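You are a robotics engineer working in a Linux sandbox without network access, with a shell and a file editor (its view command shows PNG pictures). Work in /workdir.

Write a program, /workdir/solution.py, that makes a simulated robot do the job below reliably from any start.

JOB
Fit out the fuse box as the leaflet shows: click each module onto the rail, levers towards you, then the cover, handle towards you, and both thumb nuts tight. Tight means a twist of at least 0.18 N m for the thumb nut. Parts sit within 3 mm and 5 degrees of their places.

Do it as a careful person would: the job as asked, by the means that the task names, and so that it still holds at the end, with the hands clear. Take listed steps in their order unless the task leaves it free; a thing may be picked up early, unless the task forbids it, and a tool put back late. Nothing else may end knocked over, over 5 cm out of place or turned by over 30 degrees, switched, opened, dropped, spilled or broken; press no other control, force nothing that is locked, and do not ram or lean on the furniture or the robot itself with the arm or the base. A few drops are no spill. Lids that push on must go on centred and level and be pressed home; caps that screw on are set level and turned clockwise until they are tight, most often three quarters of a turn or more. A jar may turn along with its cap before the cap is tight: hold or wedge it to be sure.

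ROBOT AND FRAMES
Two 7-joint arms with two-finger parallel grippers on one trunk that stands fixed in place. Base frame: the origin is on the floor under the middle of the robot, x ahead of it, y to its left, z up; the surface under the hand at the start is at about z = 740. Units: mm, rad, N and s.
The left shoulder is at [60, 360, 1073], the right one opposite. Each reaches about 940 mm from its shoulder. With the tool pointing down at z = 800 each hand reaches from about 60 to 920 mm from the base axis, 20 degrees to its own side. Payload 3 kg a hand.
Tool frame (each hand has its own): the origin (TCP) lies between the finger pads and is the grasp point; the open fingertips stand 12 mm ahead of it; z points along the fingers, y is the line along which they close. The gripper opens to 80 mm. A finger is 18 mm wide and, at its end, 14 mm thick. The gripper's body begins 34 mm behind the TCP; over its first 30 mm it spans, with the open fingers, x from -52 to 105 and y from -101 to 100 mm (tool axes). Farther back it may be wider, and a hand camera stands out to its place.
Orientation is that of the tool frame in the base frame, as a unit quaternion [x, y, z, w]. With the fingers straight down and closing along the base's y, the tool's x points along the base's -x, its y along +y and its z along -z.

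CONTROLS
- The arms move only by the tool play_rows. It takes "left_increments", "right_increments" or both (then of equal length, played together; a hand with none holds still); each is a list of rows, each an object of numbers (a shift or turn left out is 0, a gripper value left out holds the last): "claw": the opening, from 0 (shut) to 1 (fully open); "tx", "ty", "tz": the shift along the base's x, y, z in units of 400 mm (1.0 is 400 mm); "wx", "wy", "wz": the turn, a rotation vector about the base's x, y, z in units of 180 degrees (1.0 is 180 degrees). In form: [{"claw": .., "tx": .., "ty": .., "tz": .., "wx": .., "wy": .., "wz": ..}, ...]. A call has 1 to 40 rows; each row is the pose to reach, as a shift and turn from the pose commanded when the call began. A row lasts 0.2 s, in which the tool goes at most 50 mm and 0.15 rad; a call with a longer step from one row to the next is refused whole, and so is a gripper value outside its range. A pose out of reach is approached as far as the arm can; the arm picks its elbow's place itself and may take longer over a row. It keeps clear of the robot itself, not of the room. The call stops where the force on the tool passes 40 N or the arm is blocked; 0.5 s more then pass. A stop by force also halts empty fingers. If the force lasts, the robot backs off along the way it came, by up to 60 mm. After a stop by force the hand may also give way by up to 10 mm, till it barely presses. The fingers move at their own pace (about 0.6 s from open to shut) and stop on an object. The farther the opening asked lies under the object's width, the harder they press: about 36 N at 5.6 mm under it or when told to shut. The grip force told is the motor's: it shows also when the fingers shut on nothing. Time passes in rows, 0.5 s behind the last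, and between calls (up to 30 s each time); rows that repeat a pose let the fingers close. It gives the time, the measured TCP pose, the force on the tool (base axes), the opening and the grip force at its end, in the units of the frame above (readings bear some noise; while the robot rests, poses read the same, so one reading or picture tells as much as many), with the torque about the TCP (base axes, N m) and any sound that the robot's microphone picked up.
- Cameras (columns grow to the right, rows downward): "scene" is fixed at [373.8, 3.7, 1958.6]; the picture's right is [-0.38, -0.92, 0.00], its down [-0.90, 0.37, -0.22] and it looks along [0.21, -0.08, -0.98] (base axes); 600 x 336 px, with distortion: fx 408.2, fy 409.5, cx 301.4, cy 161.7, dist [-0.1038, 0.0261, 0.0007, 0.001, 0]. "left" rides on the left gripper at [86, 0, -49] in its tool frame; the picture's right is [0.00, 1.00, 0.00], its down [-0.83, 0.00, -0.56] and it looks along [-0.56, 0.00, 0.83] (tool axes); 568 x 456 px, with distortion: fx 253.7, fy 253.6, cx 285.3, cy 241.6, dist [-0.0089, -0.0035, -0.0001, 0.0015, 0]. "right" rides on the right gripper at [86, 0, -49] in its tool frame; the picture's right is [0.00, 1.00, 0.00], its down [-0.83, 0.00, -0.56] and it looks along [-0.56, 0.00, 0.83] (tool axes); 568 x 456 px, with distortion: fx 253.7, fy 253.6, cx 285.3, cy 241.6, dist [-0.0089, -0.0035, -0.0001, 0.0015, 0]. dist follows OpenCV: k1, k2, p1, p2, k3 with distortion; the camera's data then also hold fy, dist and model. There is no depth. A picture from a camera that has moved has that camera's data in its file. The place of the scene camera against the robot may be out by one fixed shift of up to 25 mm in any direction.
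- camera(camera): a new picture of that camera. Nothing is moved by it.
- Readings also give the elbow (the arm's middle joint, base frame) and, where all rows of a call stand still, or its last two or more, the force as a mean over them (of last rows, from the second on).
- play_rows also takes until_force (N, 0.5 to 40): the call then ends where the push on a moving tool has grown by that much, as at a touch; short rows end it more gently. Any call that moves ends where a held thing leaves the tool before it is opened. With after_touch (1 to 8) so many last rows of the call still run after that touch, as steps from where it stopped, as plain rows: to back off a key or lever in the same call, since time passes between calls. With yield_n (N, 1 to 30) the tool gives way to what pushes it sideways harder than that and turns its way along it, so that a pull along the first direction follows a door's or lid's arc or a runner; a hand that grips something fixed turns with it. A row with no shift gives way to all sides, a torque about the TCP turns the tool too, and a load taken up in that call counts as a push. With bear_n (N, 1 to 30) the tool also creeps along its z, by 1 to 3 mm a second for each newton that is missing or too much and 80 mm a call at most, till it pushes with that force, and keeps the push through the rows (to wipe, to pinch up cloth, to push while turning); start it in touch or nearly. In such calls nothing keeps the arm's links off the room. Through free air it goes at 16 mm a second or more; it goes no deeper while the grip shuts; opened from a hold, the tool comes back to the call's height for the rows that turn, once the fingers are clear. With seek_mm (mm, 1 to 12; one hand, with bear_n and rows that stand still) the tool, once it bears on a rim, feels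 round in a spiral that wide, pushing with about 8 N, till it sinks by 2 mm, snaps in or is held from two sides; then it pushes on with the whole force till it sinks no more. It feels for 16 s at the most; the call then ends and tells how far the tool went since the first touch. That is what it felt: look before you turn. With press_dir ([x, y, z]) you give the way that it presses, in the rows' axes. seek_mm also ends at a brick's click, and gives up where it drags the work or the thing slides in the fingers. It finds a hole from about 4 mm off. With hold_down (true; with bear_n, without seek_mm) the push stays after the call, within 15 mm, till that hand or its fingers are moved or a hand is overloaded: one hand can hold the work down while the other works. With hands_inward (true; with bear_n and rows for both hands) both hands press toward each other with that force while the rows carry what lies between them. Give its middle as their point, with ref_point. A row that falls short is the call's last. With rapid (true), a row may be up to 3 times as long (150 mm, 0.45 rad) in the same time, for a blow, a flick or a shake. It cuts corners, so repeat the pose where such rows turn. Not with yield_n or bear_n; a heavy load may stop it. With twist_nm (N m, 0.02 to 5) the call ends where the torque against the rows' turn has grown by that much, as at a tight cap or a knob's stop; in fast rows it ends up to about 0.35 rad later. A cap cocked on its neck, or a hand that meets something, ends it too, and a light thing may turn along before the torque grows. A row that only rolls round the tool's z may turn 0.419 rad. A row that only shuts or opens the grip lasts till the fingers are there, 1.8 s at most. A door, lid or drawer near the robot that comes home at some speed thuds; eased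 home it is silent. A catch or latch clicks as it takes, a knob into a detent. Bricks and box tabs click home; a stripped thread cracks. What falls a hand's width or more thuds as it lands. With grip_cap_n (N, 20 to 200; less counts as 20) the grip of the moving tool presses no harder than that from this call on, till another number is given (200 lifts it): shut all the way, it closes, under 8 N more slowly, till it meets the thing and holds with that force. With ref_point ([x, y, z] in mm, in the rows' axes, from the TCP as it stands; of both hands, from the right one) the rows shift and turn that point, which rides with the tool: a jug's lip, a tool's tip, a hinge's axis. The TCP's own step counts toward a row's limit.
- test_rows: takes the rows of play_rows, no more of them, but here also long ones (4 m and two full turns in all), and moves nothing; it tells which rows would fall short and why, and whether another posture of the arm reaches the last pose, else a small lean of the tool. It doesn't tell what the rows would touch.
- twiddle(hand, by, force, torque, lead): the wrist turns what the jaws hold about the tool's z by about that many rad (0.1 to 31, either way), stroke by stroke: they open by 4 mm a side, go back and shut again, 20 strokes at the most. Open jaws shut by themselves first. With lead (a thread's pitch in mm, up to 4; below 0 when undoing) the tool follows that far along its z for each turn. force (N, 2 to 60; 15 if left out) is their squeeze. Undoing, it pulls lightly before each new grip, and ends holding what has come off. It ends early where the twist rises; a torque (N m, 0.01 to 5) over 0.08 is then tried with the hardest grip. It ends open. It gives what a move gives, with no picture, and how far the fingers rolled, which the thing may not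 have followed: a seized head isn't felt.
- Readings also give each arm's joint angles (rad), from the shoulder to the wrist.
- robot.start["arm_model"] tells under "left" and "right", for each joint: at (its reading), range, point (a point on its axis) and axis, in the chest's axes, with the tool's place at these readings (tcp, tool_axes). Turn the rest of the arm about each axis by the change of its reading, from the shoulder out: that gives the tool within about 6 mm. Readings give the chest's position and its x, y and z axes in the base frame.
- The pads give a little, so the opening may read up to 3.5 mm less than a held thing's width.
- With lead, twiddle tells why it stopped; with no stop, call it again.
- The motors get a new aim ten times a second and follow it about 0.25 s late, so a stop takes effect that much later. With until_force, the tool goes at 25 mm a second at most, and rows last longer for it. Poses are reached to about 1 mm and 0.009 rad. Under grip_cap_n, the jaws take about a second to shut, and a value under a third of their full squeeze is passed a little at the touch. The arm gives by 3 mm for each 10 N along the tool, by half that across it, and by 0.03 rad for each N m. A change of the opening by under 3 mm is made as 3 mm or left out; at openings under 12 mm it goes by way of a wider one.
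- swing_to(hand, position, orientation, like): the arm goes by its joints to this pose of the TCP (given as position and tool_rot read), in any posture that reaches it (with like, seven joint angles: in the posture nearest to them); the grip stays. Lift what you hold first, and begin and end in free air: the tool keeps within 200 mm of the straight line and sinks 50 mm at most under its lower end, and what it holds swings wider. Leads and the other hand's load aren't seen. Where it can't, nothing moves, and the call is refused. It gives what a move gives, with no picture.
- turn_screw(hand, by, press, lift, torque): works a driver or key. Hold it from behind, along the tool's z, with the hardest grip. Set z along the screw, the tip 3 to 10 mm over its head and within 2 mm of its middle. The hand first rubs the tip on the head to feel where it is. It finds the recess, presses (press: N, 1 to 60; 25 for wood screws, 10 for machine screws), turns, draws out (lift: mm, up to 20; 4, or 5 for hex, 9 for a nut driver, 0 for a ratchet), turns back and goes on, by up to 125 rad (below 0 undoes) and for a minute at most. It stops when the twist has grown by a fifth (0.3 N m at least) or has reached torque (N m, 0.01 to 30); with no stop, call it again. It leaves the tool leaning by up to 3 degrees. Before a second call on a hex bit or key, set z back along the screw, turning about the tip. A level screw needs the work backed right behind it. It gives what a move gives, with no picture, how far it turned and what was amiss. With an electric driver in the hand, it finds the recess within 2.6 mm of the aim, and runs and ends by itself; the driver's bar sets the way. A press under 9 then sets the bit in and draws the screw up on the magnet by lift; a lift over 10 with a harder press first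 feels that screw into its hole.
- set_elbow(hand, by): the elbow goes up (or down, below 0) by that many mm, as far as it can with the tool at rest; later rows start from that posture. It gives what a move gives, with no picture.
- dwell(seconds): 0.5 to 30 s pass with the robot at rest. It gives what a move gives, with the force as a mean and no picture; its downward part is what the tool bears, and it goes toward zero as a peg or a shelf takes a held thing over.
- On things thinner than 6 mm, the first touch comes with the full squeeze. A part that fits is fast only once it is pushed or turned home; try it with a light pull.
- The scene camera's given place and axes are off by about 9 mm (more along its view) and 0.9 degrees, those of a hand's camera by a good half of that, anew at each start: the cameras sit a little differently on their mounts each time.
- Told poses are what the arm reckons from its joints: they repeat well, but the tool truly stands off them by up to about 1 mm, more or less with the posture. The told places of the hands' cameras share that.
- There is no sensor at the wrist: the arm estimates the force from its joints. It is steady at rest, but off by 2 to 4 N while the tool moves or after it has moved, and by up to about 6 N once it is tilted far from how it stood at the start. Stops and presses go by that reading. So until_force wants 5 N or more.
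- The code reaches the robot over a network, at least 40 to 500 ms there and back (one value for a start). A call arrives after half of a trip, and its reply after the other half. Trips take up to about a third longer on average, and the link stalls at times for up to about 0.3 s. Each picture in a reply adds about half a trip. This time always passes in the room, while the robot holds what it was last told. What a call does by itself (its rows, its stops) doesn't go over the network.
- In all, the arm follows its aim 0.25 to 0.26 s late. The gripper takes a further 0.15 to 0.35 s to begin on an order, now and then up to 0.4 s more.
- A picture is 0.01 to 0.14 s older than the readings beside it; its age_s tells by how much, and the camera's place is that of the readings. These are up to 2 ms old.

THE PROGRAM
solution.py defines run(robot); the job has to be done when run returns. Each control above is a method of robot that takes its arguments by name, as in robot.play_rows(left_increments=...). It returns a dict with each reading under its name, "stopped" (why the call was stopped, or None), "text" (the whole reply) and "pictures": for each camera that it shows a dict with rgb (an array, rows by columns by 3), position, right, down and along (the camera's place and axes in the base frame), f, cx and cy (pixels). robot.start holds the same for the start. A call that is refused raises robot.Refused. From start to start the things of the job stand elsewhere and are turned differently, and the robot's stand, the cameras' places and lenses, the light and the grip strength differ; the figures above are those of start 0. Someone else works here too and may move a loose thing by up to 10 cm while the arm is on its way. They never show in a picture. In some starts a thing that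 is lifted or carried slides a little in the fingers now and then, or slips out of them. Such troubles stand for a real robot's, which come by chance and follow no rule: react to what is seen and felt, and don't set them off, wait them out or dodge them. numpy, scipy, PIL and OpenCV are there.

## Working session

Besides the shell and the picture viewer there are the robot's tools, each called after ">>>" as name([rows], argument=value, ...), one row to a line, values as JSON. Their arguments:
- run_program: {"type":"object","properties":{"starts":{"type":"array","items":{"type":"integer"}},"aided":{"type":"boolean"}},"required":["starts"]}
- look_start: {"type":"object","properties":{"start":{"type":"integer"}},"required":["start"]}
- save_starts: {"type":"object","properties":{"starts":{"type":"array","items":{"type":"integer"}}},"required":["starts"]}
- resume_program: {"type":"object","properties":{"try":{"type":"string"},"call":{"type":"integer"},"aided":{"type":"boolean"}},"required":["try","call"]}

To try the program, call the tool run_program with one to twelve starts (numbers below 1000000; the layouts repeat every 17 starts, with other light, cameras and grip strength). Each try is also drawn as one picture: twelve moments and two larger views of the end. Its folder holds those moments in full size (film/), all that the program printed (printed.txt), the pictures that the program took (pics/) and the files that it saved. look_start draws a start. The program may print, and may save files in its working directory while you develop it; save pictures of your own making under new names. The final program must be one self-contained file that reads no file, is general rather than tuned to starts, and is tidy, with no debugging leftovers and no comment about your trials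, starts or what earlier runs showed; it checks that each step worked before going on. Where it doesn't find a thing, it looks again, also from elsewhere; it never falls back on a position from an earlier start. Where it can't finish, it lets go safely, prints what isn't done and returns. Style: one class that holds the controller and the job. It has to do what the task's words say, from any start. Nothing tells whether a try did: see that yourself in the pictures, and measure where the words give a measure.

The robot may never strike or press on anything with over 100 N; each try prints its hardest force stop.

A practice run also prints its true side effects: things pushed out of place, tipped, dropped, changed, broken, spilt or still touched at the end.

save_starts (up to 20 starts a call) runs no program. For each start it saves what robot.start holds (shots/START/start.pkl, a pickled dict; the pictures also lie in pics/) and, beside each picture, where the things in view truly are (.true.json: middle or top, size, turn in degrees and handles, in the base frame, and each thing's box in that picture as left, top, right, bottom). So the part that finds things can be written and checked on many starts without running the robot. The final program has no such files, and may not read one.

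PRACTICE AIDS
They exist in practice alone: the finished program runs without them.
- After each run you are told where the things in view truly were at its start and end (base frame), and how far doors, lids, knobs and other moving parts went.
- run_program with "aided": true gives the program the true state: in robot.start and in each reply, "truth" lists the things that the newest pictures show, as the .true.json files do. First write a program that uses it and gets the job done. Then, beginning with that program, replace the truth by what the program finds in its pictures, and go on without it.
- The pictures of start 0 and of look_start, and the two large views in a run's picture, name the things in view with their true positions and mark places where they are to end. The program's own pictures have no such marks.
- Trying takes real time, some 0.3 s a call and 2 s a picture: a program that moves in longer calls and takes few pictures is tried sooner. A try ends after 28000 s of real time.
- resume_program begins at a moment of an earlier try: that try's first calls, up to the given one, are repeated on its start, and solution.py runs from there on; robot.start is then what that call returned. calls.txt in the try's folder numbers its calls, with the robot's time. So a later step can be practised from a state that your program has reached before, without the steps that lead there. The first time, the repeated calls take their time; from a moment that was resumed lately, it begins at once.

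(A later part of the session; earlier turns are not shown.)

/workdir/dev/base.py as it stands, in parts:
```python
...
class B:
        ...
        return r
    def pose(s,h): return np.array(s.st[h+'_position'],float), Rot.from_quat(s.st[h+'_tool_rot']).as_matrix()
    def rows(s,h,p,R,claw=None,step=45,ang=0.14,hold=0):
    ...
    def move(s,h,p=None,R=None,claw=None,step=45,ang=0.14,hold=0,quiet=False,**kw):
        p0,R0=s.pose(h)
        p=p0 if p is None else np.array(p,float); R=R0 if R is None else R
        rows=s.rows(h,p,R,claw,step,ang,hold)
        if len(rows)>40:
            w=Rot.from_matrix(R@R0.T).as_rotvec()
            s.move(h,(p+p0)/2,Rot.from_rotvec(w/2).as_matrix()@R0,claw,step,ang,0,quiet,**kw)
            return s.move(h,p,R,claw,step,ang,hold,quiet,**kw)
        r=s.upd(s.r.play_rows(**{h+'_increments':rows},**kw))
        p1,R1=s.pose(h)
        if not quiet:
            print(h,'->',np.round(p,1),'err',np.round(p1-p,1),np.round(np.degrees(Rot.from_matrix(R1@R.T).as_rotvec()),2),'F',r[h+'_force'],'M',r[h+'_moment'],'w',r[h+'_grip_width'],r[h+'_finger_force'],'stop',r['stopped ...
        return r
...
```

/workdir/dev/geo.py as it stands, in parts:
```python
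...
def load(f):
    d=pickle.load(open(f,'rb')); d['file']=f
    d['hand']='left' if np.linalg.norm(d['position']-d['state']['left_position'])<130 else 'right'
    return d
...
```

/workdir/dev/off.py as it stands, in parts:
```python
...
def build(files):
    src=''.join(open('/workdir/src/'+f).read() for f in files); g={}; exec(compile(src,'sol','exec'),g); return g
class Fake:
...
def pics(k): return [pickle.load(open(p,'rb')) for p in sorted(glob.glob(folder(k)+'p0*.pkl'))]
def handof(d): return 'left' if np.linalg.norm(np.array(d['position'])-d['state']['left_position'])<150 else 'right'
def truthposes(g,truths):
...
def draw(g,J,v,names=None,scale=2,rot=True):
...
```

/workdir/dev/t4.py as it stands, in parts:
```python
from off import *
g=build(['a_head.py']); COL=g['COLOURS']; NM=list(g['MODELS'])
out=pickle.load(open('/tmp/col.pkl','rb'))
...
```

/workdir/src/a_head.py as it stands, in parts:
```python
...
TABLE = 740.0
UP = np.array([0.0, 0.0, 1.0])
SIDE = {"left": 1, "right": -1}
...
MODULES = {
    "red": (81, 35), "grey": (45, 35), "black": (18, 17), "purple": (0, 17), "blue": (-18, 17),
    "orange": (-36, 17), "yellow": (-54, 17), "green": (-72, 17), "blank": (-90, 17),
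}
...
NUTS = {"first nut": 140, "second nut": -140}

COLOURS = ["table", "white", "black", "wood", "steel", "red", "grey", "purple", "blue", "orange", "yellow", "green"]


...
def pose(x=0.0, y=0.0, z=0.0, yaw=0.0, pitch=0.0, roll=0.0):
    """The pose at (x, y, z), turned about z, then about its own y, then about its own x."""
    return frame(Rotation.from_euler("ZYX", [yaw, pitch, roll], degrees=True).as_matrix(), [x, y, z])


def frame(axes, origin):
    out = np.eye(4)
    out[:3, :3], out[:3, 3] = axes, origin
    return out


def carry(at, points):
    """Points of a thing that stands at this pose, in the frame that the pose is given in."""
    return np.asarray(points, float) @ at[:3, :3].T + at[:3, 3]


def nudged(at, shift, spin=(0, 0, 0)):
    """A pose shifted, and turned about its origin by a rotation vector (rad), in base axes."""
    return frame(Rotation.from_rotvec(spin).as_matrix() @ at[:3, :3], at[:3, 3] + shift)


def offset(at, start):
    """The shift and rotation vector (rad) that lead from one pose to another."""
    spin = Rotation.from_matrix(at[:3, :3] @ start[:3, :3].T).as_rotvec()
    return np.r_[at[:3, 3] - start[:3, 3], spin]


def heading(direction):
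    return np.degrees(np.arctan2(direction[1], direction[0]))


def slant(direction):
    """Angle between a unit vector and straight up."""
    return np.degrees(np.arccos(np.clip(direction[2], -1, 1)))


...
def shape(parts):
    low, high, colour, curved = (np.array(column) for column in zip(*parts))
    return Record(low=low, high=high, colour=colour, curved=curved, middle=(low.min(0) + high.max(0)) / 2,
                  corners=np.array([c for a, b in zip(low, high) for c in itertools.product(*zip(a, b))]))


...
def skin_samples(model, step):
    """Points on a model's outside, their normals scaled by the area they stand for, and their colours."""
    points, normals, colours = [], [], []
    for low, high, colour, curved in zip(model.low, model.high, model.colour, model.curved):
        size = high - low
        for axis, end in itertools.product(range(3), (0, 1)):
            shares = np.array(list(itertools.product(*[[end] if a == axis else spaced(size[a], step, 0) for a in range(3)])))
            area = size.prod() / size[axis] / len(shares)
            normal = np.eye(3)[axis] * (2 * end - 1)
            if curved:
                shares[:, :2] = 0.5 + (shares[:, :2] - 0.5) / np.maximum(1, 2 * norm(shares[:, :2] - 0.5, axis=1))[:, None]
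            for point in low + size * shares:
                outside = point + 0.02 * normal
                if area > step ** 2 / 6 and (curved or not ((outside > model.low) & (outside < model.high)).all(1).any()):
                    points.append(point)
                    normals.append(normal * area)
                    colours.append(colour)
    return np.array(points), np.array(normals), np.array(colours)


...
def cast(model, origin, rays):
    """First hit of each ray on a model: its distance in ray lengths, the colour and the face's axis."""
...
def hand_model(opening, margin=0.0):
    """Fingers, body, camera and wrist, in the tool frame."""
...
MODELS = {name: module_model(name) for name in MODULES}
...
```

View /tmp/a.png

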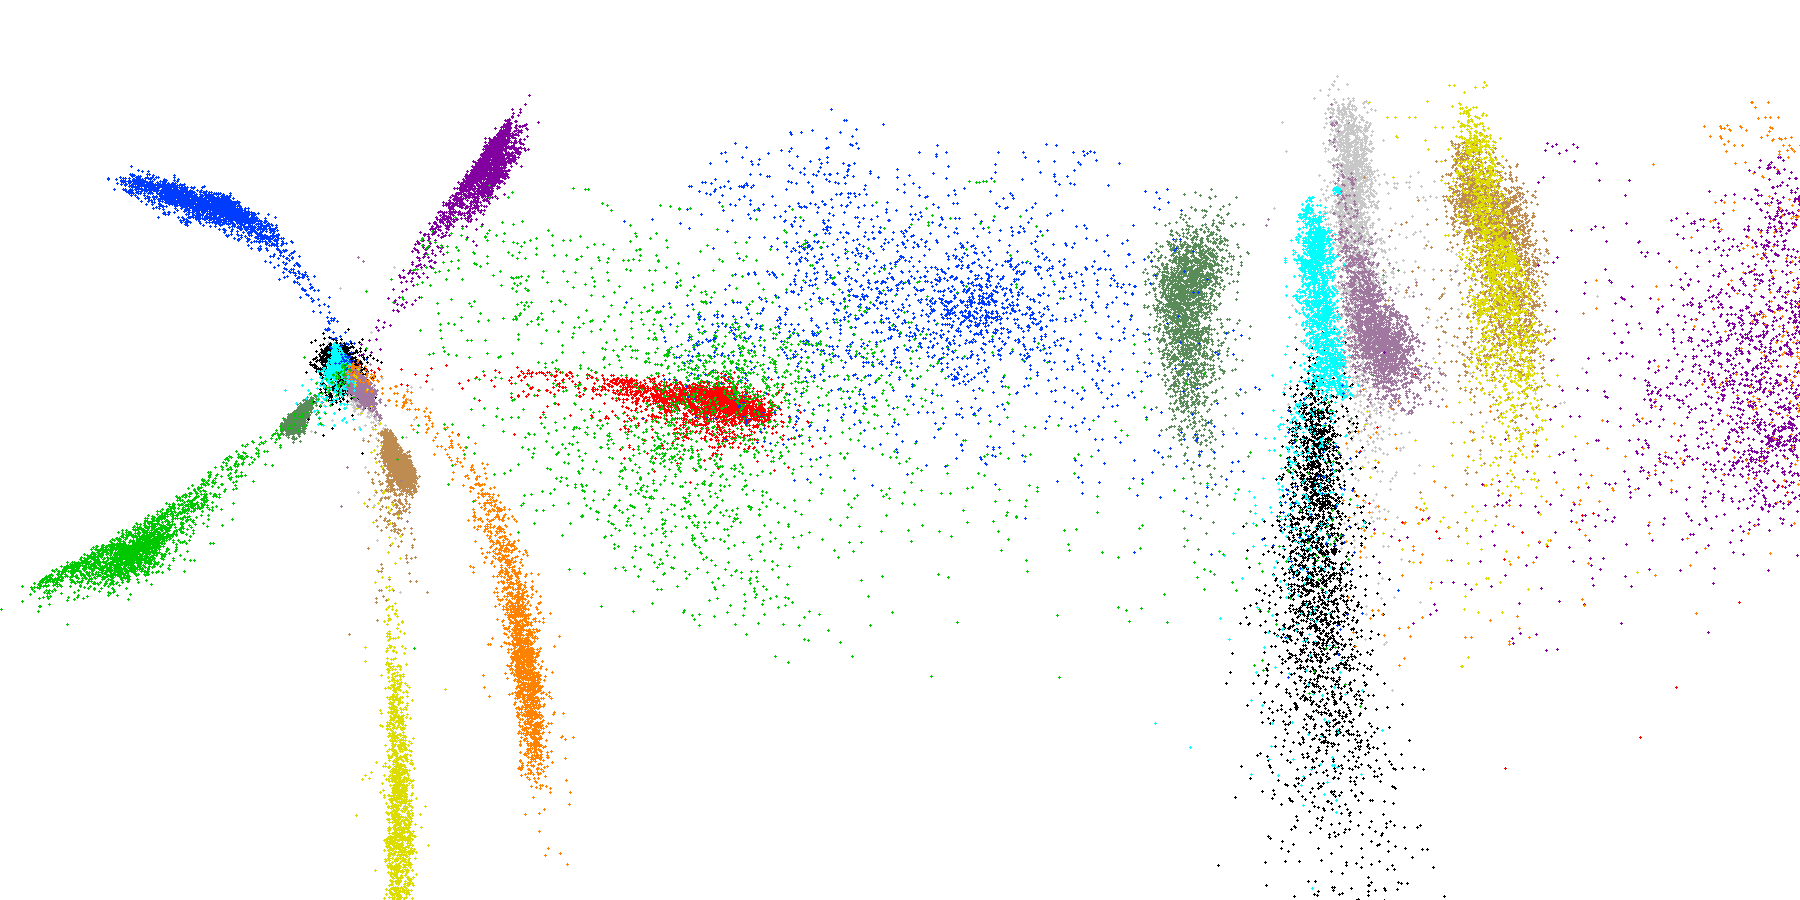

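```bash
cd /workdir/src; python3 - <<'E'
s=open('a_head.py').read()
s=s.replace('''COLOURS = ["table", "white", "black", "wood", "steel", "red", "grey", "purple", "blue", "orange", "yellow", "green"]
''','''# Colour: log(R/G) and log(B/G) with their tolerances, and the range of log brightness against the bench's.
PALETTE = {
    "table": (-0.18, 0.11, -0.13, 0.11, -3.0, 1.0), "white": (0.0, 0.11, 0.0, 0.11, -0.6, 2.0),
    "black": (-0.03, 0.11, 0.05, 0.12, -4.0, -0.3), "wood": (0.16, 0.12, -0.29, 0.17, -1.0, 1.0),
    "steel": (0.03, 0.11, -0.02, 0.11, -0.8, 0.2), "grey": (-0.03, 0.10, 0.055, 0.07, -1.0, 0.3),
    "red": (1.15, 0.60, -0.07, 0.30, -2.0, 2.0), "purple": (0.45, 0.30, 0.68, 0.40, -2.0, 2.0),
    "blue": (-0.50, 0.35, 0.58, 0.30, -2.0, 2.0), "orange": (0.57, 0.22, -0.92, 0.55, -2.0, 2.0),
    "yellow": (0.15, 0.20, -1.55, 0.85, -2.0, 2.0), "green": (-0.73, 0.35, -0.58, 0.30, -2.0, 2.0),
}
COLOURS = list(PALETTE)
''')
s=s.replace('''    return np.array(points), np.array(normals), np.array(colours)
''','''    normals, colours = np.array(normals), np.array(colours)
    areas = np.bincount(colours, norm(normals, axis=1))
    normals /= np.sqrt(areas[colours] * areas.sum())[:, None]
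    order = np.random.default_rng(0).permutation(len(points))
    return np.array(points)[order], normals[order], colours[order]
''').replace('''    """Points on a model's outside, their normals scaled by the area they stand for, and their colours."""''','''    """Points on a model's outside in random order, their normals and their colours.
    A normal's length is the point's weight: its area, with rare colours counting for more."""''')
open('a_head.py','w').write(s)
E
cat > b_vision.py <<'E'


# ---------------------------------------------------------------------------- pictures

def project(lens, points):
    """Pixels (column, row) of points given in the camera's frame."""
    depth = np.maximum(points[..., 2], 1.0)
    x, y = points[..., 0] / depth, points[..., 1] / depth
    k1, k2, p1, p2 = (float(k) for k in lens["dist"][:4])
    square = np.minimum(x * x + y * y, 4)
    gain = 1 + (k1 + k2 * square) * square
    return np.stack([lens["f"] * (x * gain + 2 * p1 * x * y + p2 * (square + 2 * x * x)) + lens["cx"],
                     lens["fy"] * (y * gain + 2 * p2 * x * y + p1 * (square + 2 * y * y)) + lens["cy"]], -1)


def coarse_rays(lens):
    """The rays, in the camera's frame, of every second pixel of every second row."""
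    pixels = np.mgrid[:len(lens["rgb"]):2, :len(lens["rgb"][0]):2][::-1].reshape(2, -1).T.astype(float)
    matrix = np.array([[lens["f"], 0, lens["cx"]], [0, lens["fy"], lens["cy"]], [0, 0, 1]])
    flat = cv2.undistortPoints(pixels[:, None].copy(), matrix, np.array(lens["dist"], float))[:, 0]
    return np.c_[flat, np.ones(len(flat))]


def coarse_index(view, points):
    """Which of those coarse pixels show these points of the camera's frame, and whether any does."""
    rows, columns = view.image[::2, ::2].shape[:2]
    u, v = np.moveaxis(np.rint(project(view.lens, points) / 2).astype(int), -1, 0)
    inside = (u >= 0) & (u < columns) & (v >= 0) & (v < rows) & (points[..., 2] > 20)
    return (v * columns + u) * inside, inside


def likeness(view, bench_colour):
    """How well each coarse pixel goes with each colour of the palette, from 0 to 1."""
    balance = 115 * np.array([0.82, 1, 0.87]) / bench_colour
    red, green, blue = np.log((cv2.blur(view.image, (2, 2))[::2, ::2].reshape(-1, 3) * balance + 8) / 123).T
    light = np.maximum(np.maximum(red, green), blue)
    out = []
    for a, a_span, b, b_span, darkest, brightest in PALETTE.values():
        hue = ((red - green - a) / a_span) ** 2 + ((blue - green - b) / b_span) ** 2
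        out.append(1 / (1 + hue ** 2) / (1 + np.exp(6 * np.maximum(darkest - light, light - brightest))))
    return np.array(out, np.float32)


def support(matches):
    """The share of a model's plainly visible edges that the pictures bear out."""
    hits = sum(np.sum(m.bold * (m.miss < m.allowed)) for m in matches)
    return hits / (sum(np.sum(m.bold) for m in matches) + 4)


def lowest(name, at):
    return carry(at, MODELS[name].corners)[:, 2].min()


def middle(name, at):
    return carry(at, MODELS[name].middle)


def levelled(at):
    """The pose with the axis that is nearest to upright made quite upright."""
    axis = at[:3, np.abs(at[2, :3]).argmax()]
    spin = np.cross(axis * np.sign(axis[2]), UP)
    return nudged(at, 0, spin * np.arcsin(norm(spin)) / (norm(spin) + 1e-12))


class FuseBoxJob:
    def __init__(self, robot):
        self.robot = robot
        self.readings = robot.start
        self.random = np.random.default_rng(0)
        self.where = {}  # thing: its pose
        self.mount = {}  # hand: its camera's pose against the TCP and the camera's told axes
        self.bench_colour = {}  # hand: the bench as its camera shows it
        self.bench = None  # outline of the bench top

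    # ------------------------------------------------------------------------- seeing

    def view_of(self, hand, picture, readings):
        axes = Rotation.from_matrix(np.c_[picture["right"], picture["down"], picture["along"]]).as_matrix()
        tool = frame(Rotation.from_quat(readings[hand + "_tool_rot"]).as_matrix(), readings[hand + "_position"])
        self.mount.setdefault(hand, frame(np.eye(3), (picture["position"] - tool[:3, 3]) @ axes))
        image = cv2.GaussianBlur(np.asarray(picture["rgb"], np.float32), (0, 0), 0.6)
        return Record(hand=hand, lens=picture, image=image, tool=tool, told=frame(axes, tool[:3, 3]), wobble=np.eye(4),
                      fingers=hand_model(readings[hand + "_grip_width"], 1.5), rays=None, colours=None)

    def eye(self, view):
        """The pose of the camera that took a view."""
        return view.told @ self.mount[view.hand] @ view.wobble

    def trace(self, view, rays):
        """What rays from a view's camera meet: distance in ray lengths, colour (-1: the hand) and face."""
        eye = self.eye(view)
        reach, colour, face = np.full(len(rays), 1e6), np.zeros(len(rays), int), np.zeros(len(rays), int)
        for name, at in list(self.where.items()) + [(None, view.tool)]:
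            local = inv(at) @ eye
            hit = cast(MODELS[name] if name else view.fingers, local[:3, 3], rays @ local[:3, :3].T)
            nearer = hit[0] < reach
            reach[nearer], colour[nearer], face[nearer] = hit[0][nearer], hit[1][nearer] if name else -1, hit[2][nearer]
        return reach, colour, face

    def on_bench(self, points, margin=0.0):
        """Whether points lie over the bench top, at least this far from its edge."""
        along = np.roll(self.bench, -1, 0) - self.bench
        inward = along[:, ::-1] * [-1, 1] / norm(along, axis=1)[:, None]
        return (np.asarray(points)[..., :2] @ inward.T - (self.bench * inward).sum(1) > margin).all(-1)

    def learn_bench(self, views):
        """Takes the bench's colour in each camera, and its outline, from the first views."""
        cells = np.mgrid[150:1300:10, -1100:1100:10, TABLE:TABLE + 1][..., 0].transpose(1, 2, 0)
        ahead = (np.abs(cells[..., 0] - 600) < 250) & (np.abs(cells[..., 1]) < 500)
        shown = [coarse_index(view, carry(inv(self.eye(view)), cells)) for view in views]
        for hand in SIDE:
            pixels = np.vstack([view.image[::2, ::2].reshape(-1, 3)[index[inside & ahead]]
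                                for view, (index, inside) in zip(views, shown) if view.hand == hand])
            tint = np.log(pixels + 8) @ [-1, 2, -1]
            self.bench_colour[hand] = np.median(pixels[(tint > np.percentile(tint, 60)) & (tint < np.percentile(tint, 90))], 0)
        votes = sum((likeness(view, self.bench_colour[view.hand])[0][index] - 0.4) * inside
                    for view, (index, inside) in zip(views, shown))
        top = cv2.morphologyEx((votes > 0.2).astype(np.uint8), cv2.MORPH_OPEN, np.ones((5, 5), np.uint8))
        hull = cv2.convexHull(cells[top > 0][:, :2].astype(np.float32))
        self.bench = cv2.approxPolyDP(hull, 8, True)[:, 0].astype(float)

    def match_edges(self, view, name, span):
        """Pairs a thing's visible edges with the nearest edges of the picture, up to span pixels off."""
        points, tangents = MODELS[name].edges
        local = inv(self.eye(view)) @ self.where[name]
        seen = carry(local, points)
        pixels = project(view.lens, seen)
        along = project(view.lens, carry(local, points + tangents)) - pixels
        scale = seen[:, 2] / view.lens["f"]
        keep = np.flatnonzero((scale > 0.1) & (norm(along, axis=1) * scale > 0.25) & (pixels > 6).all(1)
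                              & (pixels < np.array(view.image.shape[1::-1]) - 7).all(1))
        if len(keep) < 5:
            return None
        along = along / (norm(along, axis=1)[:, None] + 1e-9)
        across = along[:, ::-1] * [-1, 1]
        beside = np.c_[across * scale[:, None], np.zeros(len(seen))][keep]
        rays = seen[keep] + np.array([-2.2, -0.4, 0.4, 2.2])[:, None, None] * beside
        reach, colour, face = (a.reshape(4, -1) for a in self.trace(view, rays.reshape(-1, 3)))
        surface = colour * 3 + face
        clean = ((np.abs(reach[1:3].min(0) - 1) * norm(seen[keep], axis=1) < 2.5) & (colour >= 0).all(0)
                 & (surface[0] == surface[1]) & (surface[1] != surface[2]) & (surface[2] == surface[3]))
        keep, bold = keep[clean], (colour[1] != colour[2])[clean]
        if not len(keep):
            return None
        pixels, along, across = pixels[keep], along[keep], across[keep]
        steps = np.arange(-span - 1.25, span + 1.3, 0.25)
        line = pixels[:, None] + steps[:, None] * across[:, None]
        profile = sum(cv2.remap(view.image, (line + k * along[:, None]).astype(np.float32), None, cv2.INTER_LINEAR,
                                borderMode=cv2.BORDER_REPLICATE) for k in (-1, 0, 1)) / 3
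        slope = norm(profile[:, 8:] - profile[:, :-8], axis=2) * np.sqrt(30 / (profile.mean((1, 2)) + 15))[:, None]
        before, at, after, steps = slope[:, :-2], slope[:, 1:-1], slope[:, 2:], steps[5:-5]
        merit = ((at >= before) & (at > after) & (at > 4)) * np.minimum(at, 25) * np.exp(-(steps / span) ** 2)
        best = np.arange(len(keep)), merit.argmax(1)
        bend = np.minimum(before[best] - 2 * at[best] + after[best], -1e-6)
        miss = steps[best[1]] + np.clip((before[best] - after[best]) / bend / 8, -0.25, 0.25)
        weight = (merit[best] > 0) * np.minimum(at[best], 20) / 20
        return Record(view=view, name=name, points=points[keep], target=pixels + miss[:, None] * across, across=across,
                      weight=weight, bold=bold, miss=np.where(weight > 0, np.abs(miss), np.inf), allowed=0.8 + 0.3 / scale[keep])

    def adjust(self, matches, priors, scale):
        """Least squares on edge matches, in which misses of well over scale pixels count for little.

        priors maps what is free to (expected pose, axes, six deviations along and about them): a thing
        by its name, a camera's mount by its hand, and the arm's own error in one view by that view's id."""
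        slots = {key: slice(6 * i, 6 * i + 6) for i, key in enumerate(priors)}
        views = {id(m.view): m.view for m in matches}
        for _ in range(4):
            normal, gradient = np.zeros((6 * len(slots),) * 2), np.zeros(6 * len(slots))
            for m in matches:
                eye, at = self.eye(m.view), self.where[m.name]
                seen = carry(inv(eye) @ at, m.points)
                error = ((project(m.view.lens, seen) - m.target) * m.across).sum(1)
                pull = np.c_[m.across, -(m.across * seen[:, :2]).sum(1) / seen[:, 2]] * (m.view.lens["f"] / seen[:, 2:])
                push = pull @ eye[:3, :3].T
                by_camera = -np.c_[pull, np.cross(seen, pull)]
                by_thing = np.c_[push, np.cross(m.points @ at[:3, :3].T, push)]
                blocks = [(slots[key], rows) for key, rows in
                          ((m.name, by_thing), (m.view.hand, by_camera), (id(m.view), by_camera)) if key in slots]
                weight = m.weight ** 2 / (1 + (error / scale) ** 2)
                for a, rows in blocks:
                    gradient[a] += rows.T @ (weight * error)
                    for b, columns in blocks:
                        normal[a, b] += (rows.T * weight) @ columns
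            current = {**self.where, **self.mount, **{key: view.wobble for key, view in views.items()}}
            for key, (expected, axes, deviations) in priors.items():
                root = np.kron(np.eye(2), axes.T) / np.array(deviations)[:, None]
                normal[slots[key], slots[key]] += root.T @ root
                gradient[slots[key]] += root.T @ root @ offset(current.get(key, expected), expected)
            step = -np.linalg.solve(normal, gradient)
            for key, slot in slots.items():
                moved = nudged(current.get(key, np.eye(4)), step[slot][:3], step[slot][3:])
                if key in views:
                    views[key].wobble = moved
                elif key in SIDE:
                    self.mount[key] = moved
                elif key in MODELS:
                    self.where[key] = moved

    def fit(self, views, priors, spans=(4, 3, 2)):
        """Fits whatever priors name to the edges in these views; returns the last matches."""
        for span in spans:
            matches = [m for view in views for name in priors if name in MODELS
                       for m in [self.match_edges(view, name, span)] if m]
            self.adjust(matches, priors, span / 4)
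        return matches

    def loosely(self, name):
        """The prior of a thing that may lie in any way."""
        return self.where[name], np.eye(3), [5, 5, 5, 0.15, 0.15, 0.15]

    def resting(self, name, slack=0.1):
        """The prior of a thing that may have shifted, but lies as level and as high as it did."""
        return self.where[name], np.eye(3), [5, 5, slack, slack / 50, slack / 50, 0.15]

    def evidence(self, view):
        """What each colour would explain of a view beyond the things known, and how far off those are."""
        if view.rays is None:
            view.rays, view.colours = coarse_rays(view.lens), likeness(view, self.bench_colour[view.hand])
        eye = self.eye(view)
        reach, colour, _ = self.trace(view, view.rays)
        rays = view.rays @ eye[:3, :3].T
        ground = eye[:3, 3] + rays * ((TABLE - eye[2, 3]) / np.minimum(rays[:, 2:], -1e-3))
        beyond = (colour == 0) & ~self.on_bench(ground, 8)
        known = np.where(beyond, view.colours.max(0), view.colours[colour, np.arange(len(colour))])
        return Record(view=view, gain=view.colours - known, reach=reach.astype(np.float32))

    def appeal(self, name, poses, evidence, count):
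        """How much of a thing's skin, at each of these poses, the pictures' colours speak for."""
        points, normals, colours = (a[:count] for a in MODELS[name].skin)
        total, shown = np.zeros(len(poses)), np.full(len(poses), 0.15 * norm(normals, axis=1).sum())
        points, normals = points.astype(np.float32), normals.astype(np.float32)
        for each in evidence:
            local = (inv(self.eye(each.view)) @ poses).astype(np.float32)
            some = np.flatnonzero(coarse_index(each.view, local[:, :3, :3] @ MODELS[name].middle + local[:, :3, 3])[1]
                                  | (name not in MODULES))
            axes, origin = local[some, :3, :3], local[some, :3, 3]
            seen = points @ axes.transpose(0, 2, 1) + origin[:, None]
            facing = -(np.einsum("nij,ni->nj", axes, origin) @ normals.T + (normals * points).sum(1))
            index, inside = coarse_index(each.view, seen)
            weight = np.maximum(facing, 0) * inside / norm(origin, axis=1)[:, None]
            total[some] += (weight * (seen[..., 2] < each.reach[index] + 4) * each.gain[colours, index]).sum(1)
            shown[some] += weight.sum(1)
        return total / shown

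    def polish(self, name, at, evidence, spread):
        """Climbs from a pose to where the colours fit best, by random trials that narrow down."""
        centred = frame(np.eye(3), MODELS[name].middle)
        for narrowing in 0.82 ** np.arange(9):
            steps = self.random.normal(size=(90, 6)) * spread * narrowing
            poses = np.repeat((at @ centred)[None], len(steps), 0)
            poses[:, :3, :3] = Rotation.from_rotvec(steps[:, 3:]).as_matrix() @ at[:3, :3]
            poses[:, :3, 3] += steps[:, :3]
            best = steps[np.argsort(-self.appeal(name, poses @ inv(centred), evidence, 400))[:8]].mean(0)
            at = nudged(at @ centred, best[:3], best[3:]) @ inv(centred)
        return at

    def proposals(self, name, evidence, near, levels):
        """Rough poses of a thing, the likeliest first, each unlike the ones before it."""
        model = MODELS[name]
        cells = np.mgrid[200:1200:7, -1000:1000:7].reshape(2, -1).T
        cells = cells[self.on_bench(cells) & (True if near is None else norm(cells - near[:2], axis=1) < 220)]
        turns = np.array([pose(yaw=yaw) for yaw in range(0, 360, 360 if name in NUTS else 15)])
        starts, gains = [], []
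        for rest, level in itertools.product(model.rests, levels):
            height = TABLE + level - lowest(name, rest) + carry(rest, model.anchor)[2]
            spots = np.c_[cells, np.full(len(cells), height)]
            total, shown = 0, 0.5
            for each in evidence:
                seen = carry(inv(self.eye(each.view)), spots)
                index, inside = coarse_index(each.view, seen)
                inside &= seen[:, 2] < each.reach[index] + 15
                total, shown = total + inside * each.gain[model.anchor_colour, index], shown + inside
            gain = total / shown
            for i in np.argsort(-gain)[:900]:
                starts.append(frame(rest[:3, :3], spots[i] - carry(rest, model.anchor)))
                gains.append(gain[i])
        likely = np.flatnonzero(np.array(gains) > 0.5 * max(gains, default=0))
        if not len(likely):
            return
        starts = np.array(starts)[self.random.permutation(likely)[:900]]
        anchors = starts[:, :3, :3] @ model.anchor + starts[:, :3, 3]
        poses = np.repeat(starts[:, None], len(turns), 1)
        poses[..., :3, :3] = turns[:, :3, :3] @ poses[..., :3, :3]
        poses[..., :3, 3] = anchors[:, None] - poses[..., :3, :3] @ model.anchor
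        poses = poses.reshape(-1, 4, 4)
        for count, kept in ((40, 1500), (400, 400)):
            poses = poses[np.argsort(-self.appeal(name, poses, evidence, count))[:kept]]
        while len(poses):
            yield poses[0]
            turned = np.einsum("nij,ij->n", poses[:, :3, :3], poses[0, :3, :3]) < 2.5
            poses = poses[turned | (norm((poses - poses[0])[:, :3] @ np.r_[model.middle, 1], axis=1) > 22)]

    def settle(self, name, views):
        """Fits a thing freely; if it then lies nearly flat, fits it as lying quite flat. Returns the support."""
        matches = self.fit(views, {name: self.loosely(name)}, (4, 3, 2, 2))
        flat = levelled(self.where[name])
        if name != "leaflet" and norm(offset(flat, self.where[name])[3:]) < (0.4 if name in NUTS else 0.045):
            height = lowest(name, flat) - TABLE
            self.where[name] = nudged(flat, -height * UP * (abs(height) < 3))
            matches = self.fit(views, {name: self.resting(name, 0.1 if abs(height) < 3 else 0.3)}, (2, 2))
        return support(matches)

    def search(self, name, views, near=None, levels=(0,)):
        """Looks for a thing in these views and notes its pose. Returns whether it is there."""
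        self.where.pop(name, None)
        evidence = [self.evidence(view) for view in views]
        tilt = 0.14 if name in MODULES else 0.01
        found = []
        for rough in itertools.islice(self.proposals(name, evidence, near, levels), 6):
            close = [e for e in evidence if coarse_index(e.view, carry(inv(self.eye(e.view)), carry(rough, MODELS[name].corners)))[1].any()]
            spread = [7, 7, 30 * tilt, tilt, tilt, 0.12] if name != "leaflet" else [10, 40, 0, 0, 0, 0.05]
            self.where[name] = self.polish(name, rough, close, spread)
            edges = self.settle(name, [e.view for e in close])
            colours = self.appeal(name, self.where[name][None], close, 2000)[0]
            found.append((edges + colours, edges, colours, self.where.pop(name)))
            if DEBUG: print("      cand", name, round(edges, 2), round(colours, 2), found[-1][3][:3, 3], found[-1][3][2, :3], round(heading(found[-1][3][:3, 0])))
            if len(found) >= 3 and max(f[1] for f in found) > 0.8:
                break
        _, edges, colours, at = max(found, key=lambda f: f[0], default=(0, 0, 0, None))
        if DEBUG: print("   search", name, round(edges, 2), round(colours, 2))
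        if edges > 0.55 and colours > 0.1:
            self.where[name] = at
        return name in self.where

    def calibrate(self, views):
        """Finds the case in each view by itself, then the camera mounts with which all views agree."""
        evidence = [self.evidence(view) for view in views]
        rough = next(self.proposals("case", evidence, None, (0,)), None)
        if rough is None:
            return False
        rough = self.polish("case", rough, evidence, [8, 8, 0, 0, 0, 0.1])
        matches = []
        for each in evidence:
            if coarse_index(each.view, carry(inv(self.eye(each.view)) @ rough, MODELS["case"].corners))[1].mean() > 0.4:
                self.where["case"] = self.polish("case", rough, [each], [6, 6, 5, 0, 0, 0.02])
                own = self.fit([each.view], {"case": (self.where["case"], np.eye(3), [5, 5, 5, 0.01, 0.01, 0.05])}, (6, 4, 3, 2))
                if DEBUG: print("   cal", each.view.hand, round(support(own), 2), self.where["case"][:3, 3])
                matches += own if support(own) > 0.6 else []
        self.where["case"] = rough
        priors = {"case": self.resting("case"), **self.mount_priors()}
        for scale in (30, 3, 1):
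            self.adjust(matches, priors, scale)
        matches = self.fit(views, priors, (3, 2))
        if all(support([m for m in matches if m.view.hand == hand]) > 0.55 for hand in SIDE):
            return True
        del self.where["case"]
        return False

    def mount_priors(self):
        return {hand: (at, np.eye(3), [10, 10, 10, 0.02, 0.02, 0.02]) for hand, at in self.mount.items()}

    def refine_mounts(self, views):
        """Fits the mounts once more, together with all that is known and each view's small error of the arm."""
        priors = {name: self.resting(name, 0.05 if abs(lowest(name, at) - TABLE) < 0.5 else 1.0)
                  for name, at in self.where.items() if name not in NUTS and name != "leaflet"}
        priors.update({id(view): (np.eye(4), np.eye(3), [0.08] * 3 + [0.0002] * 3) for view in views})
        self.fit(views, {**priors, **self.mount_priors()}, (3, 2, 2))
E
cat > /workdir/dev/t5.py <<'E'
from off import *
g=build(['a_head.py','b_vision.py']); globals().update({k:v for k,v in g.items() if not k.startswith('__')})
import os; g['DEBUG']=int(os.environ.get('D',0))
for k in map(int,sys.argv[1:]):
    t0=time.time(); P=pics(k); J=FuseBoxJob(Fake({})); V=[J.view_of(handof(d),d,d['state']) for d in P]
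    G,_,_=pickle.load(open(f'/tmp/gt{k}.pkl','rb'))
    J.learn_bench(V); ok=J.calibrate(V); m0=dict(J.mount); t1=time.time()
    if g['DEBUG']: print(J.bench,J.bench_colour)
    miss=[n for n in ['leaflet','holder','cover','red','purple','blue','orange','yellow','green','black','grey','blank',*NUTS] if not J.search(n,V)]
    t2=time.time(); J.refine_mounts(V)
    err={}
    for n,a in J.where.items():
        if n in NUTS: e=min(norm(a[:3,3]-G[q][:3,3]) for q in NUTS); r=slant(a[:3,2])
        else:
            e=norm(middle(n,a)-middle(n,G[n])); r=np.degrees(norm(offset(a,G[n])[3:]))
            if n=='blank': r=min(r,np.degrees(norm(offset(a@pose(yaw=180),G[n])[3:])))
        if e>(1.5 if n!='leaflet' else 10) or r>2: err[n]=(round(float(e),1),round(float(r)))
    print(k,ok,'missing',miss,'err',err,'mount chg',[offset(J.mount[h],m0[h])[:3] for h in SIDE],'t',round(t1-t0),round(t2-t1),round(time.time()-t2),flush=True)
    pickle.dump((J.where,J.mount,J.bench,J.bench_colour),open(f'/tmp/est{k}.pkl','wb'))
cv2.imwrite('/tmp/a.png',np.vstack([np.hstack([draw(g,J,V[i],scale=1.7) for i in r]) for r in ((0,2),(5,6))]))
E
cd /workdir/dev; export OMP_NUM_THREADS=1 OPENBLAS_NUM_THREADS=1; D=1 python3 t5.py 22
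```

```text
   cal left 0.79 [ 665.61 -175.17  744.68]
   cal left 0.66 [ 666.64 -175.34  743.28]
   cal left 0.74 [ 668.91 -163.04  743.33]
   cal left 0.7 [ 667.15 -163.11  739.17]
   cal right 0.88 [ 680.86 -170.41  725.66]
   cal right 0.85 [ 679.35 -170.39  728.95]
   cal right 0.87 [ 679.93 -171.33  728.05]
   cal right 0.9 [ 673.23 -174.74  727.46]
   cal right 0.91 [ 677.94 -172.51  725.55]
   cal right 0.76 [ 675.96 -167.7   730.41]
   cal right 0.77 [ 677.48 -163.51  726.94]
[[1080.  470.]
 [ 340.  470.]
 [ 290.  400.]
 [ 300. -800.]
 [1020. -800.]
 [1080. -660.]
 [1100.  440.]] {'left': array([ 97.71, 110.86,  86.17], dtype=float32), 'right': array([ 90.79, 107.05,  83.66], dtype=float32)}
      cand leaflet 0.99 0.33 [ 870.18 -169.81  740.39] [-0.49 -0.    0.87] 0
      cand leaflet 0.99 0.33 [ 870.18 -169.81  740.39] [-0.49 -0.    0.87] 0
      cand leaflet 0.93 0.32 [ 871.23 -171.42  739.22] [-0.51 -0.01  0.86] -1
   search leaflet 0.99 0.33
      cand holder 0.35 0.46 [618.78 158.72 740.04] [-0.  0.  1.] 102
      cand holder 0.47 0.45 [615.   154.56 739.88] [-0.  0.  1.] -167
      cand holder 0.29 0.45 [624.27 158.41 740.01] [0. 0. 1.] -79
      cand holder 0.4 0.44 [617.5  156.79 740.03] [-0. -0.  1.] 11
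      cand holder 0.38 0.46 [623.41 160.23 740.06] [-0.  0.  1.] 103
      cand holder 0.34 0.45 [619.11 156.93 740.04] [-0.  0.  1.] -80
   search holder 0.47 0.45
      cand cover 0.85 0.59 [ 801.38 -594.24  740.39] [-0. -0.  1.] -64
      cand cover 0.85 0.59 [ 801.38 -594.24  740.39] [-0. -0.  1.] -64
      cand cover 0.85 0.59 [ 801.38 -594.24  740.39] [-0. -0.  1.] -64
   search cover 0.85 0.59
      cand red 0.81 0.54 [808.3  131.05 756.8 ] [ 0.   -1.    0.07] 105
      cand red 0.73 0.49 [808.17 130.97 756.77] [-0.    1.    0.07] -75
      cand red 0.3 0.35 [760.72 166.57 762.21] [-0.23  0.97 -0.01] 3
   search red 0.81 0.54
      cand purple 0.72 0.49 [680.82 146.38 746.42] [ 0.01 -0.    1.  ] 13
      cand purple 0.33 0.39 [662.29 165.46 747.19] [ 0.18 -0.14  0.97] 133
      cand purple 0.65 0.4 [680.89 146.41 746.47] [-0.  0.  1.] -167
      cand purple 0.41 0.37 [670.69 155.25 746.69] [-0.16 -0.19  0.97] -179
      cand purple 0.33 0.43 [645.07 180.2  763.63] [-0.81  0.2   0.55] -26
      cand purple 0.45 0.43 [680.36 154.67 747.47] [-0.01  0.16  0.99] -4
   search purple 0.72 0.49
      cand blue 0.75 0.62 [581.    60.37 746.5 ] [0. 0. 1.] 13
      cand blue 0.7 0.54 [580.95  60.37 746.52] [-0. -0.  1.] -167
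      cand blue 0.75 0.62 [580.99  60.38 746.5 ] [0. 0. 1.] 13
      cand blue 0.52 0.52 [578.84  66.38 748.24] [ 0.05 -0.08  1.  ] -175
      cand blue 0.31 0.4 [548.31 103.99 766.43] [-0.87 -0.15  0.47] -81
      cand blue 0.34 0.41 [580.84 113.01 777.08] [-0.92  0.26  0.29] -55
   search blue 0.75 0.62
      cand orange 0.64 0.38 [543.77 224.42 746.9 ] [0. 0. 1.] 13
      cand orange 0.48 0.35 [544.28 218.21 746.13] [-0.   -0.07  1.  ] 7
      cand orange 0.32 0.31 [517.86 186.44 747.68] [ 0.27 -0.3   0.91] -79
      cand orange 0.34 0.3 [521.73 164.5  773.32] [-0.94  0.22  0.27] 120
      cand orange 0.36 0.29 [549.59 221.05 743.6 ] [-0.35  0.08  0.93] -142
      cand orange 0.62 0.31 [543.74 224.35 746.87] [ 0. -0.  1.] -167
   search orange 0.64 0.38
      cand yellow 0.72 0.37 [671.06 189.13 746.2 ] [0.01 0.   1.  ] 13
      cand yellow 0.29 0.29 [614.23 165.2  772.45] [-0.96 -0.09  0.26] 7
      cand yellow 0.32 0.27 [657.15 198.54 747.97] [-0.22 -0.2   0.95] -143
      cand yellow 0.39 0.27 [648.44 178.28 748.19] [0.06 0.12 0.99] -171
      cand yellow 0.31 0.29 [612.83 204.86 776.99] [-0.94 -0.14  0.31] -47
      cand yellow 0.34 0.26 [649.59 184.3  745.42] [-0.04  0.13  0.99] 153
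   search yellow 0.72 0.37
      cand green 0.61 0.34 [553.98 176.75 746.9 ] [-0.01 -0.11  0.99] 15
      cand green 0.37 0.3 [525.59 172.62 747.63] [-0.1  -0.28  0.95] -89
      cand green 0.38 0.31 [533.98 131.67 767.28] [-0.89  0.11  0.45] 93
      cand green 0.38 0.29 [555.72 165.78 745.56] [ 0.12 -0.24  0.96] -16
      cand green 0.51 0.29 [556.58 168.03 747.56] [-0.01  0.28  0.96] -168
      cand green 0.45 0.31 [530.06 163.23 748.95] [-0.45  0.2   0.87] 96
   search green 0.61 0.34
      cand black 0.35 0.53 [600.65 304.9  756.81] [ 0.08 -1.   -0.03] -174
      cand black 0.39 0.51 [605.58 303.64 748.79] [-0.02  0.99  0.14] 7
      cand black 0.26 0.58 [599.16 295.97 775.78] [ 0.89 -0.37 -0.26] -131
      cand black 0.21 0.58 [599.44 295.21 770.7 ] [-0.93  0.31 -0.18] 37
      cand black 0.33 0.49 [618.41 303.81 744.26] [-0.07  0.97  0.22] 7
      cand black 0.26 0.59 [599.5  296.04 777.4 ] [ 0.89 -0.36 -0.28] -132
   search black 0.39 0.51
      cand grey 0.79 0.56 [680.95 311.63 765.43] [0.22 0.98 0.01] -141
      cand grey 0.85 0.59 [680.93 311.64 765.43] [-0.22 -0.97  0.01] 39
      cand grey 0.26 0.54 [652.75 301.58 777.5 ] [-0.2   0.93 -0.3 ] -174
   search grey 0.85 0.59
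      cand blank 0.47 0.7 [625.86 302.41 756.44] [0.36 0.93 0.  ] -82
      cand blank 0.58 0.71 [625.53 303.66 758.48] [-0.3  -0.95 -0.02] 98
      cand blank 0.25 0.63 [588.96 266.36 765.92] [-0.29 -0.86 -0.42] -13
      cand blank 0.33 0.62 [579.21 323.17 743.15] [ 0.45 -0.84  0.3 ] -161
      cand blank 0.32 0.62 [578.91 322.84 743.33] [-0.45  0.84  0.3 ] 19
      cand blank 0.3 0.63 [569.46 306.34 763.11] [-0.53  0.8  -0.29] 80
   search blank 0.58 0.71
      cand first nut 0.31 0.63 [620.58 194.39 752.81] [ 0.  1. -0.] 2
      cand first nut 0.27 0.63 [620.52 181.43 740.01] [-0. -0.  1.] 4
      cand first nut 0.37 0.62 [629.37 228.62 752.8 ] [-0.  1. -0.] 11
      cand first nut 0.36 0.64 [631.74 225.23 740.04] [-0. -0.  1.] -1
      cand first nut 0.22 0.62 [625.63 157.12 740.  ] [-0.  0.  1.] -1
      cand first nut 0.32 0.6 [630.19 151.07 752.8 ] [ 0.  1. -0.] -1
   search first nut 0.36 0.64
      cand second nut 0.27 0.63 [620.23 181.53 740.02] [ 0. -0.  1.] 3
      cand second nut 0.27 0.6 [629.98 150.63 752.8 ] [-0.  1. -0.] -5
      cand second nut 0.35 0.65 [631.87 225.29 740.04] [-0. -0.  1.] -2
      cand second nut 0.32 0.63 [620.7  194.27 752.82] [ 0.  1. -0.] 2
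      cand second nut 0.2 0.62 [625.66 156.86 740.  ] [-0.  0.  1.] -1
      cand second nut 0.33 0.61 [628.34 232.32 752.77] [-0.  1. -0.] 4
   search second nut 0.35 0.65
22 True missing ['holder', 'black', 'first nut', 'second nut'] err {'green': (2.0, 5), 'grey': (5.9, 99), 'blank': (9.5, 96)} mount chg [array([-0.4 ,  0.05, -0.26]), array([-0.41,  0.23,  0.17])] t 4 67 4
```

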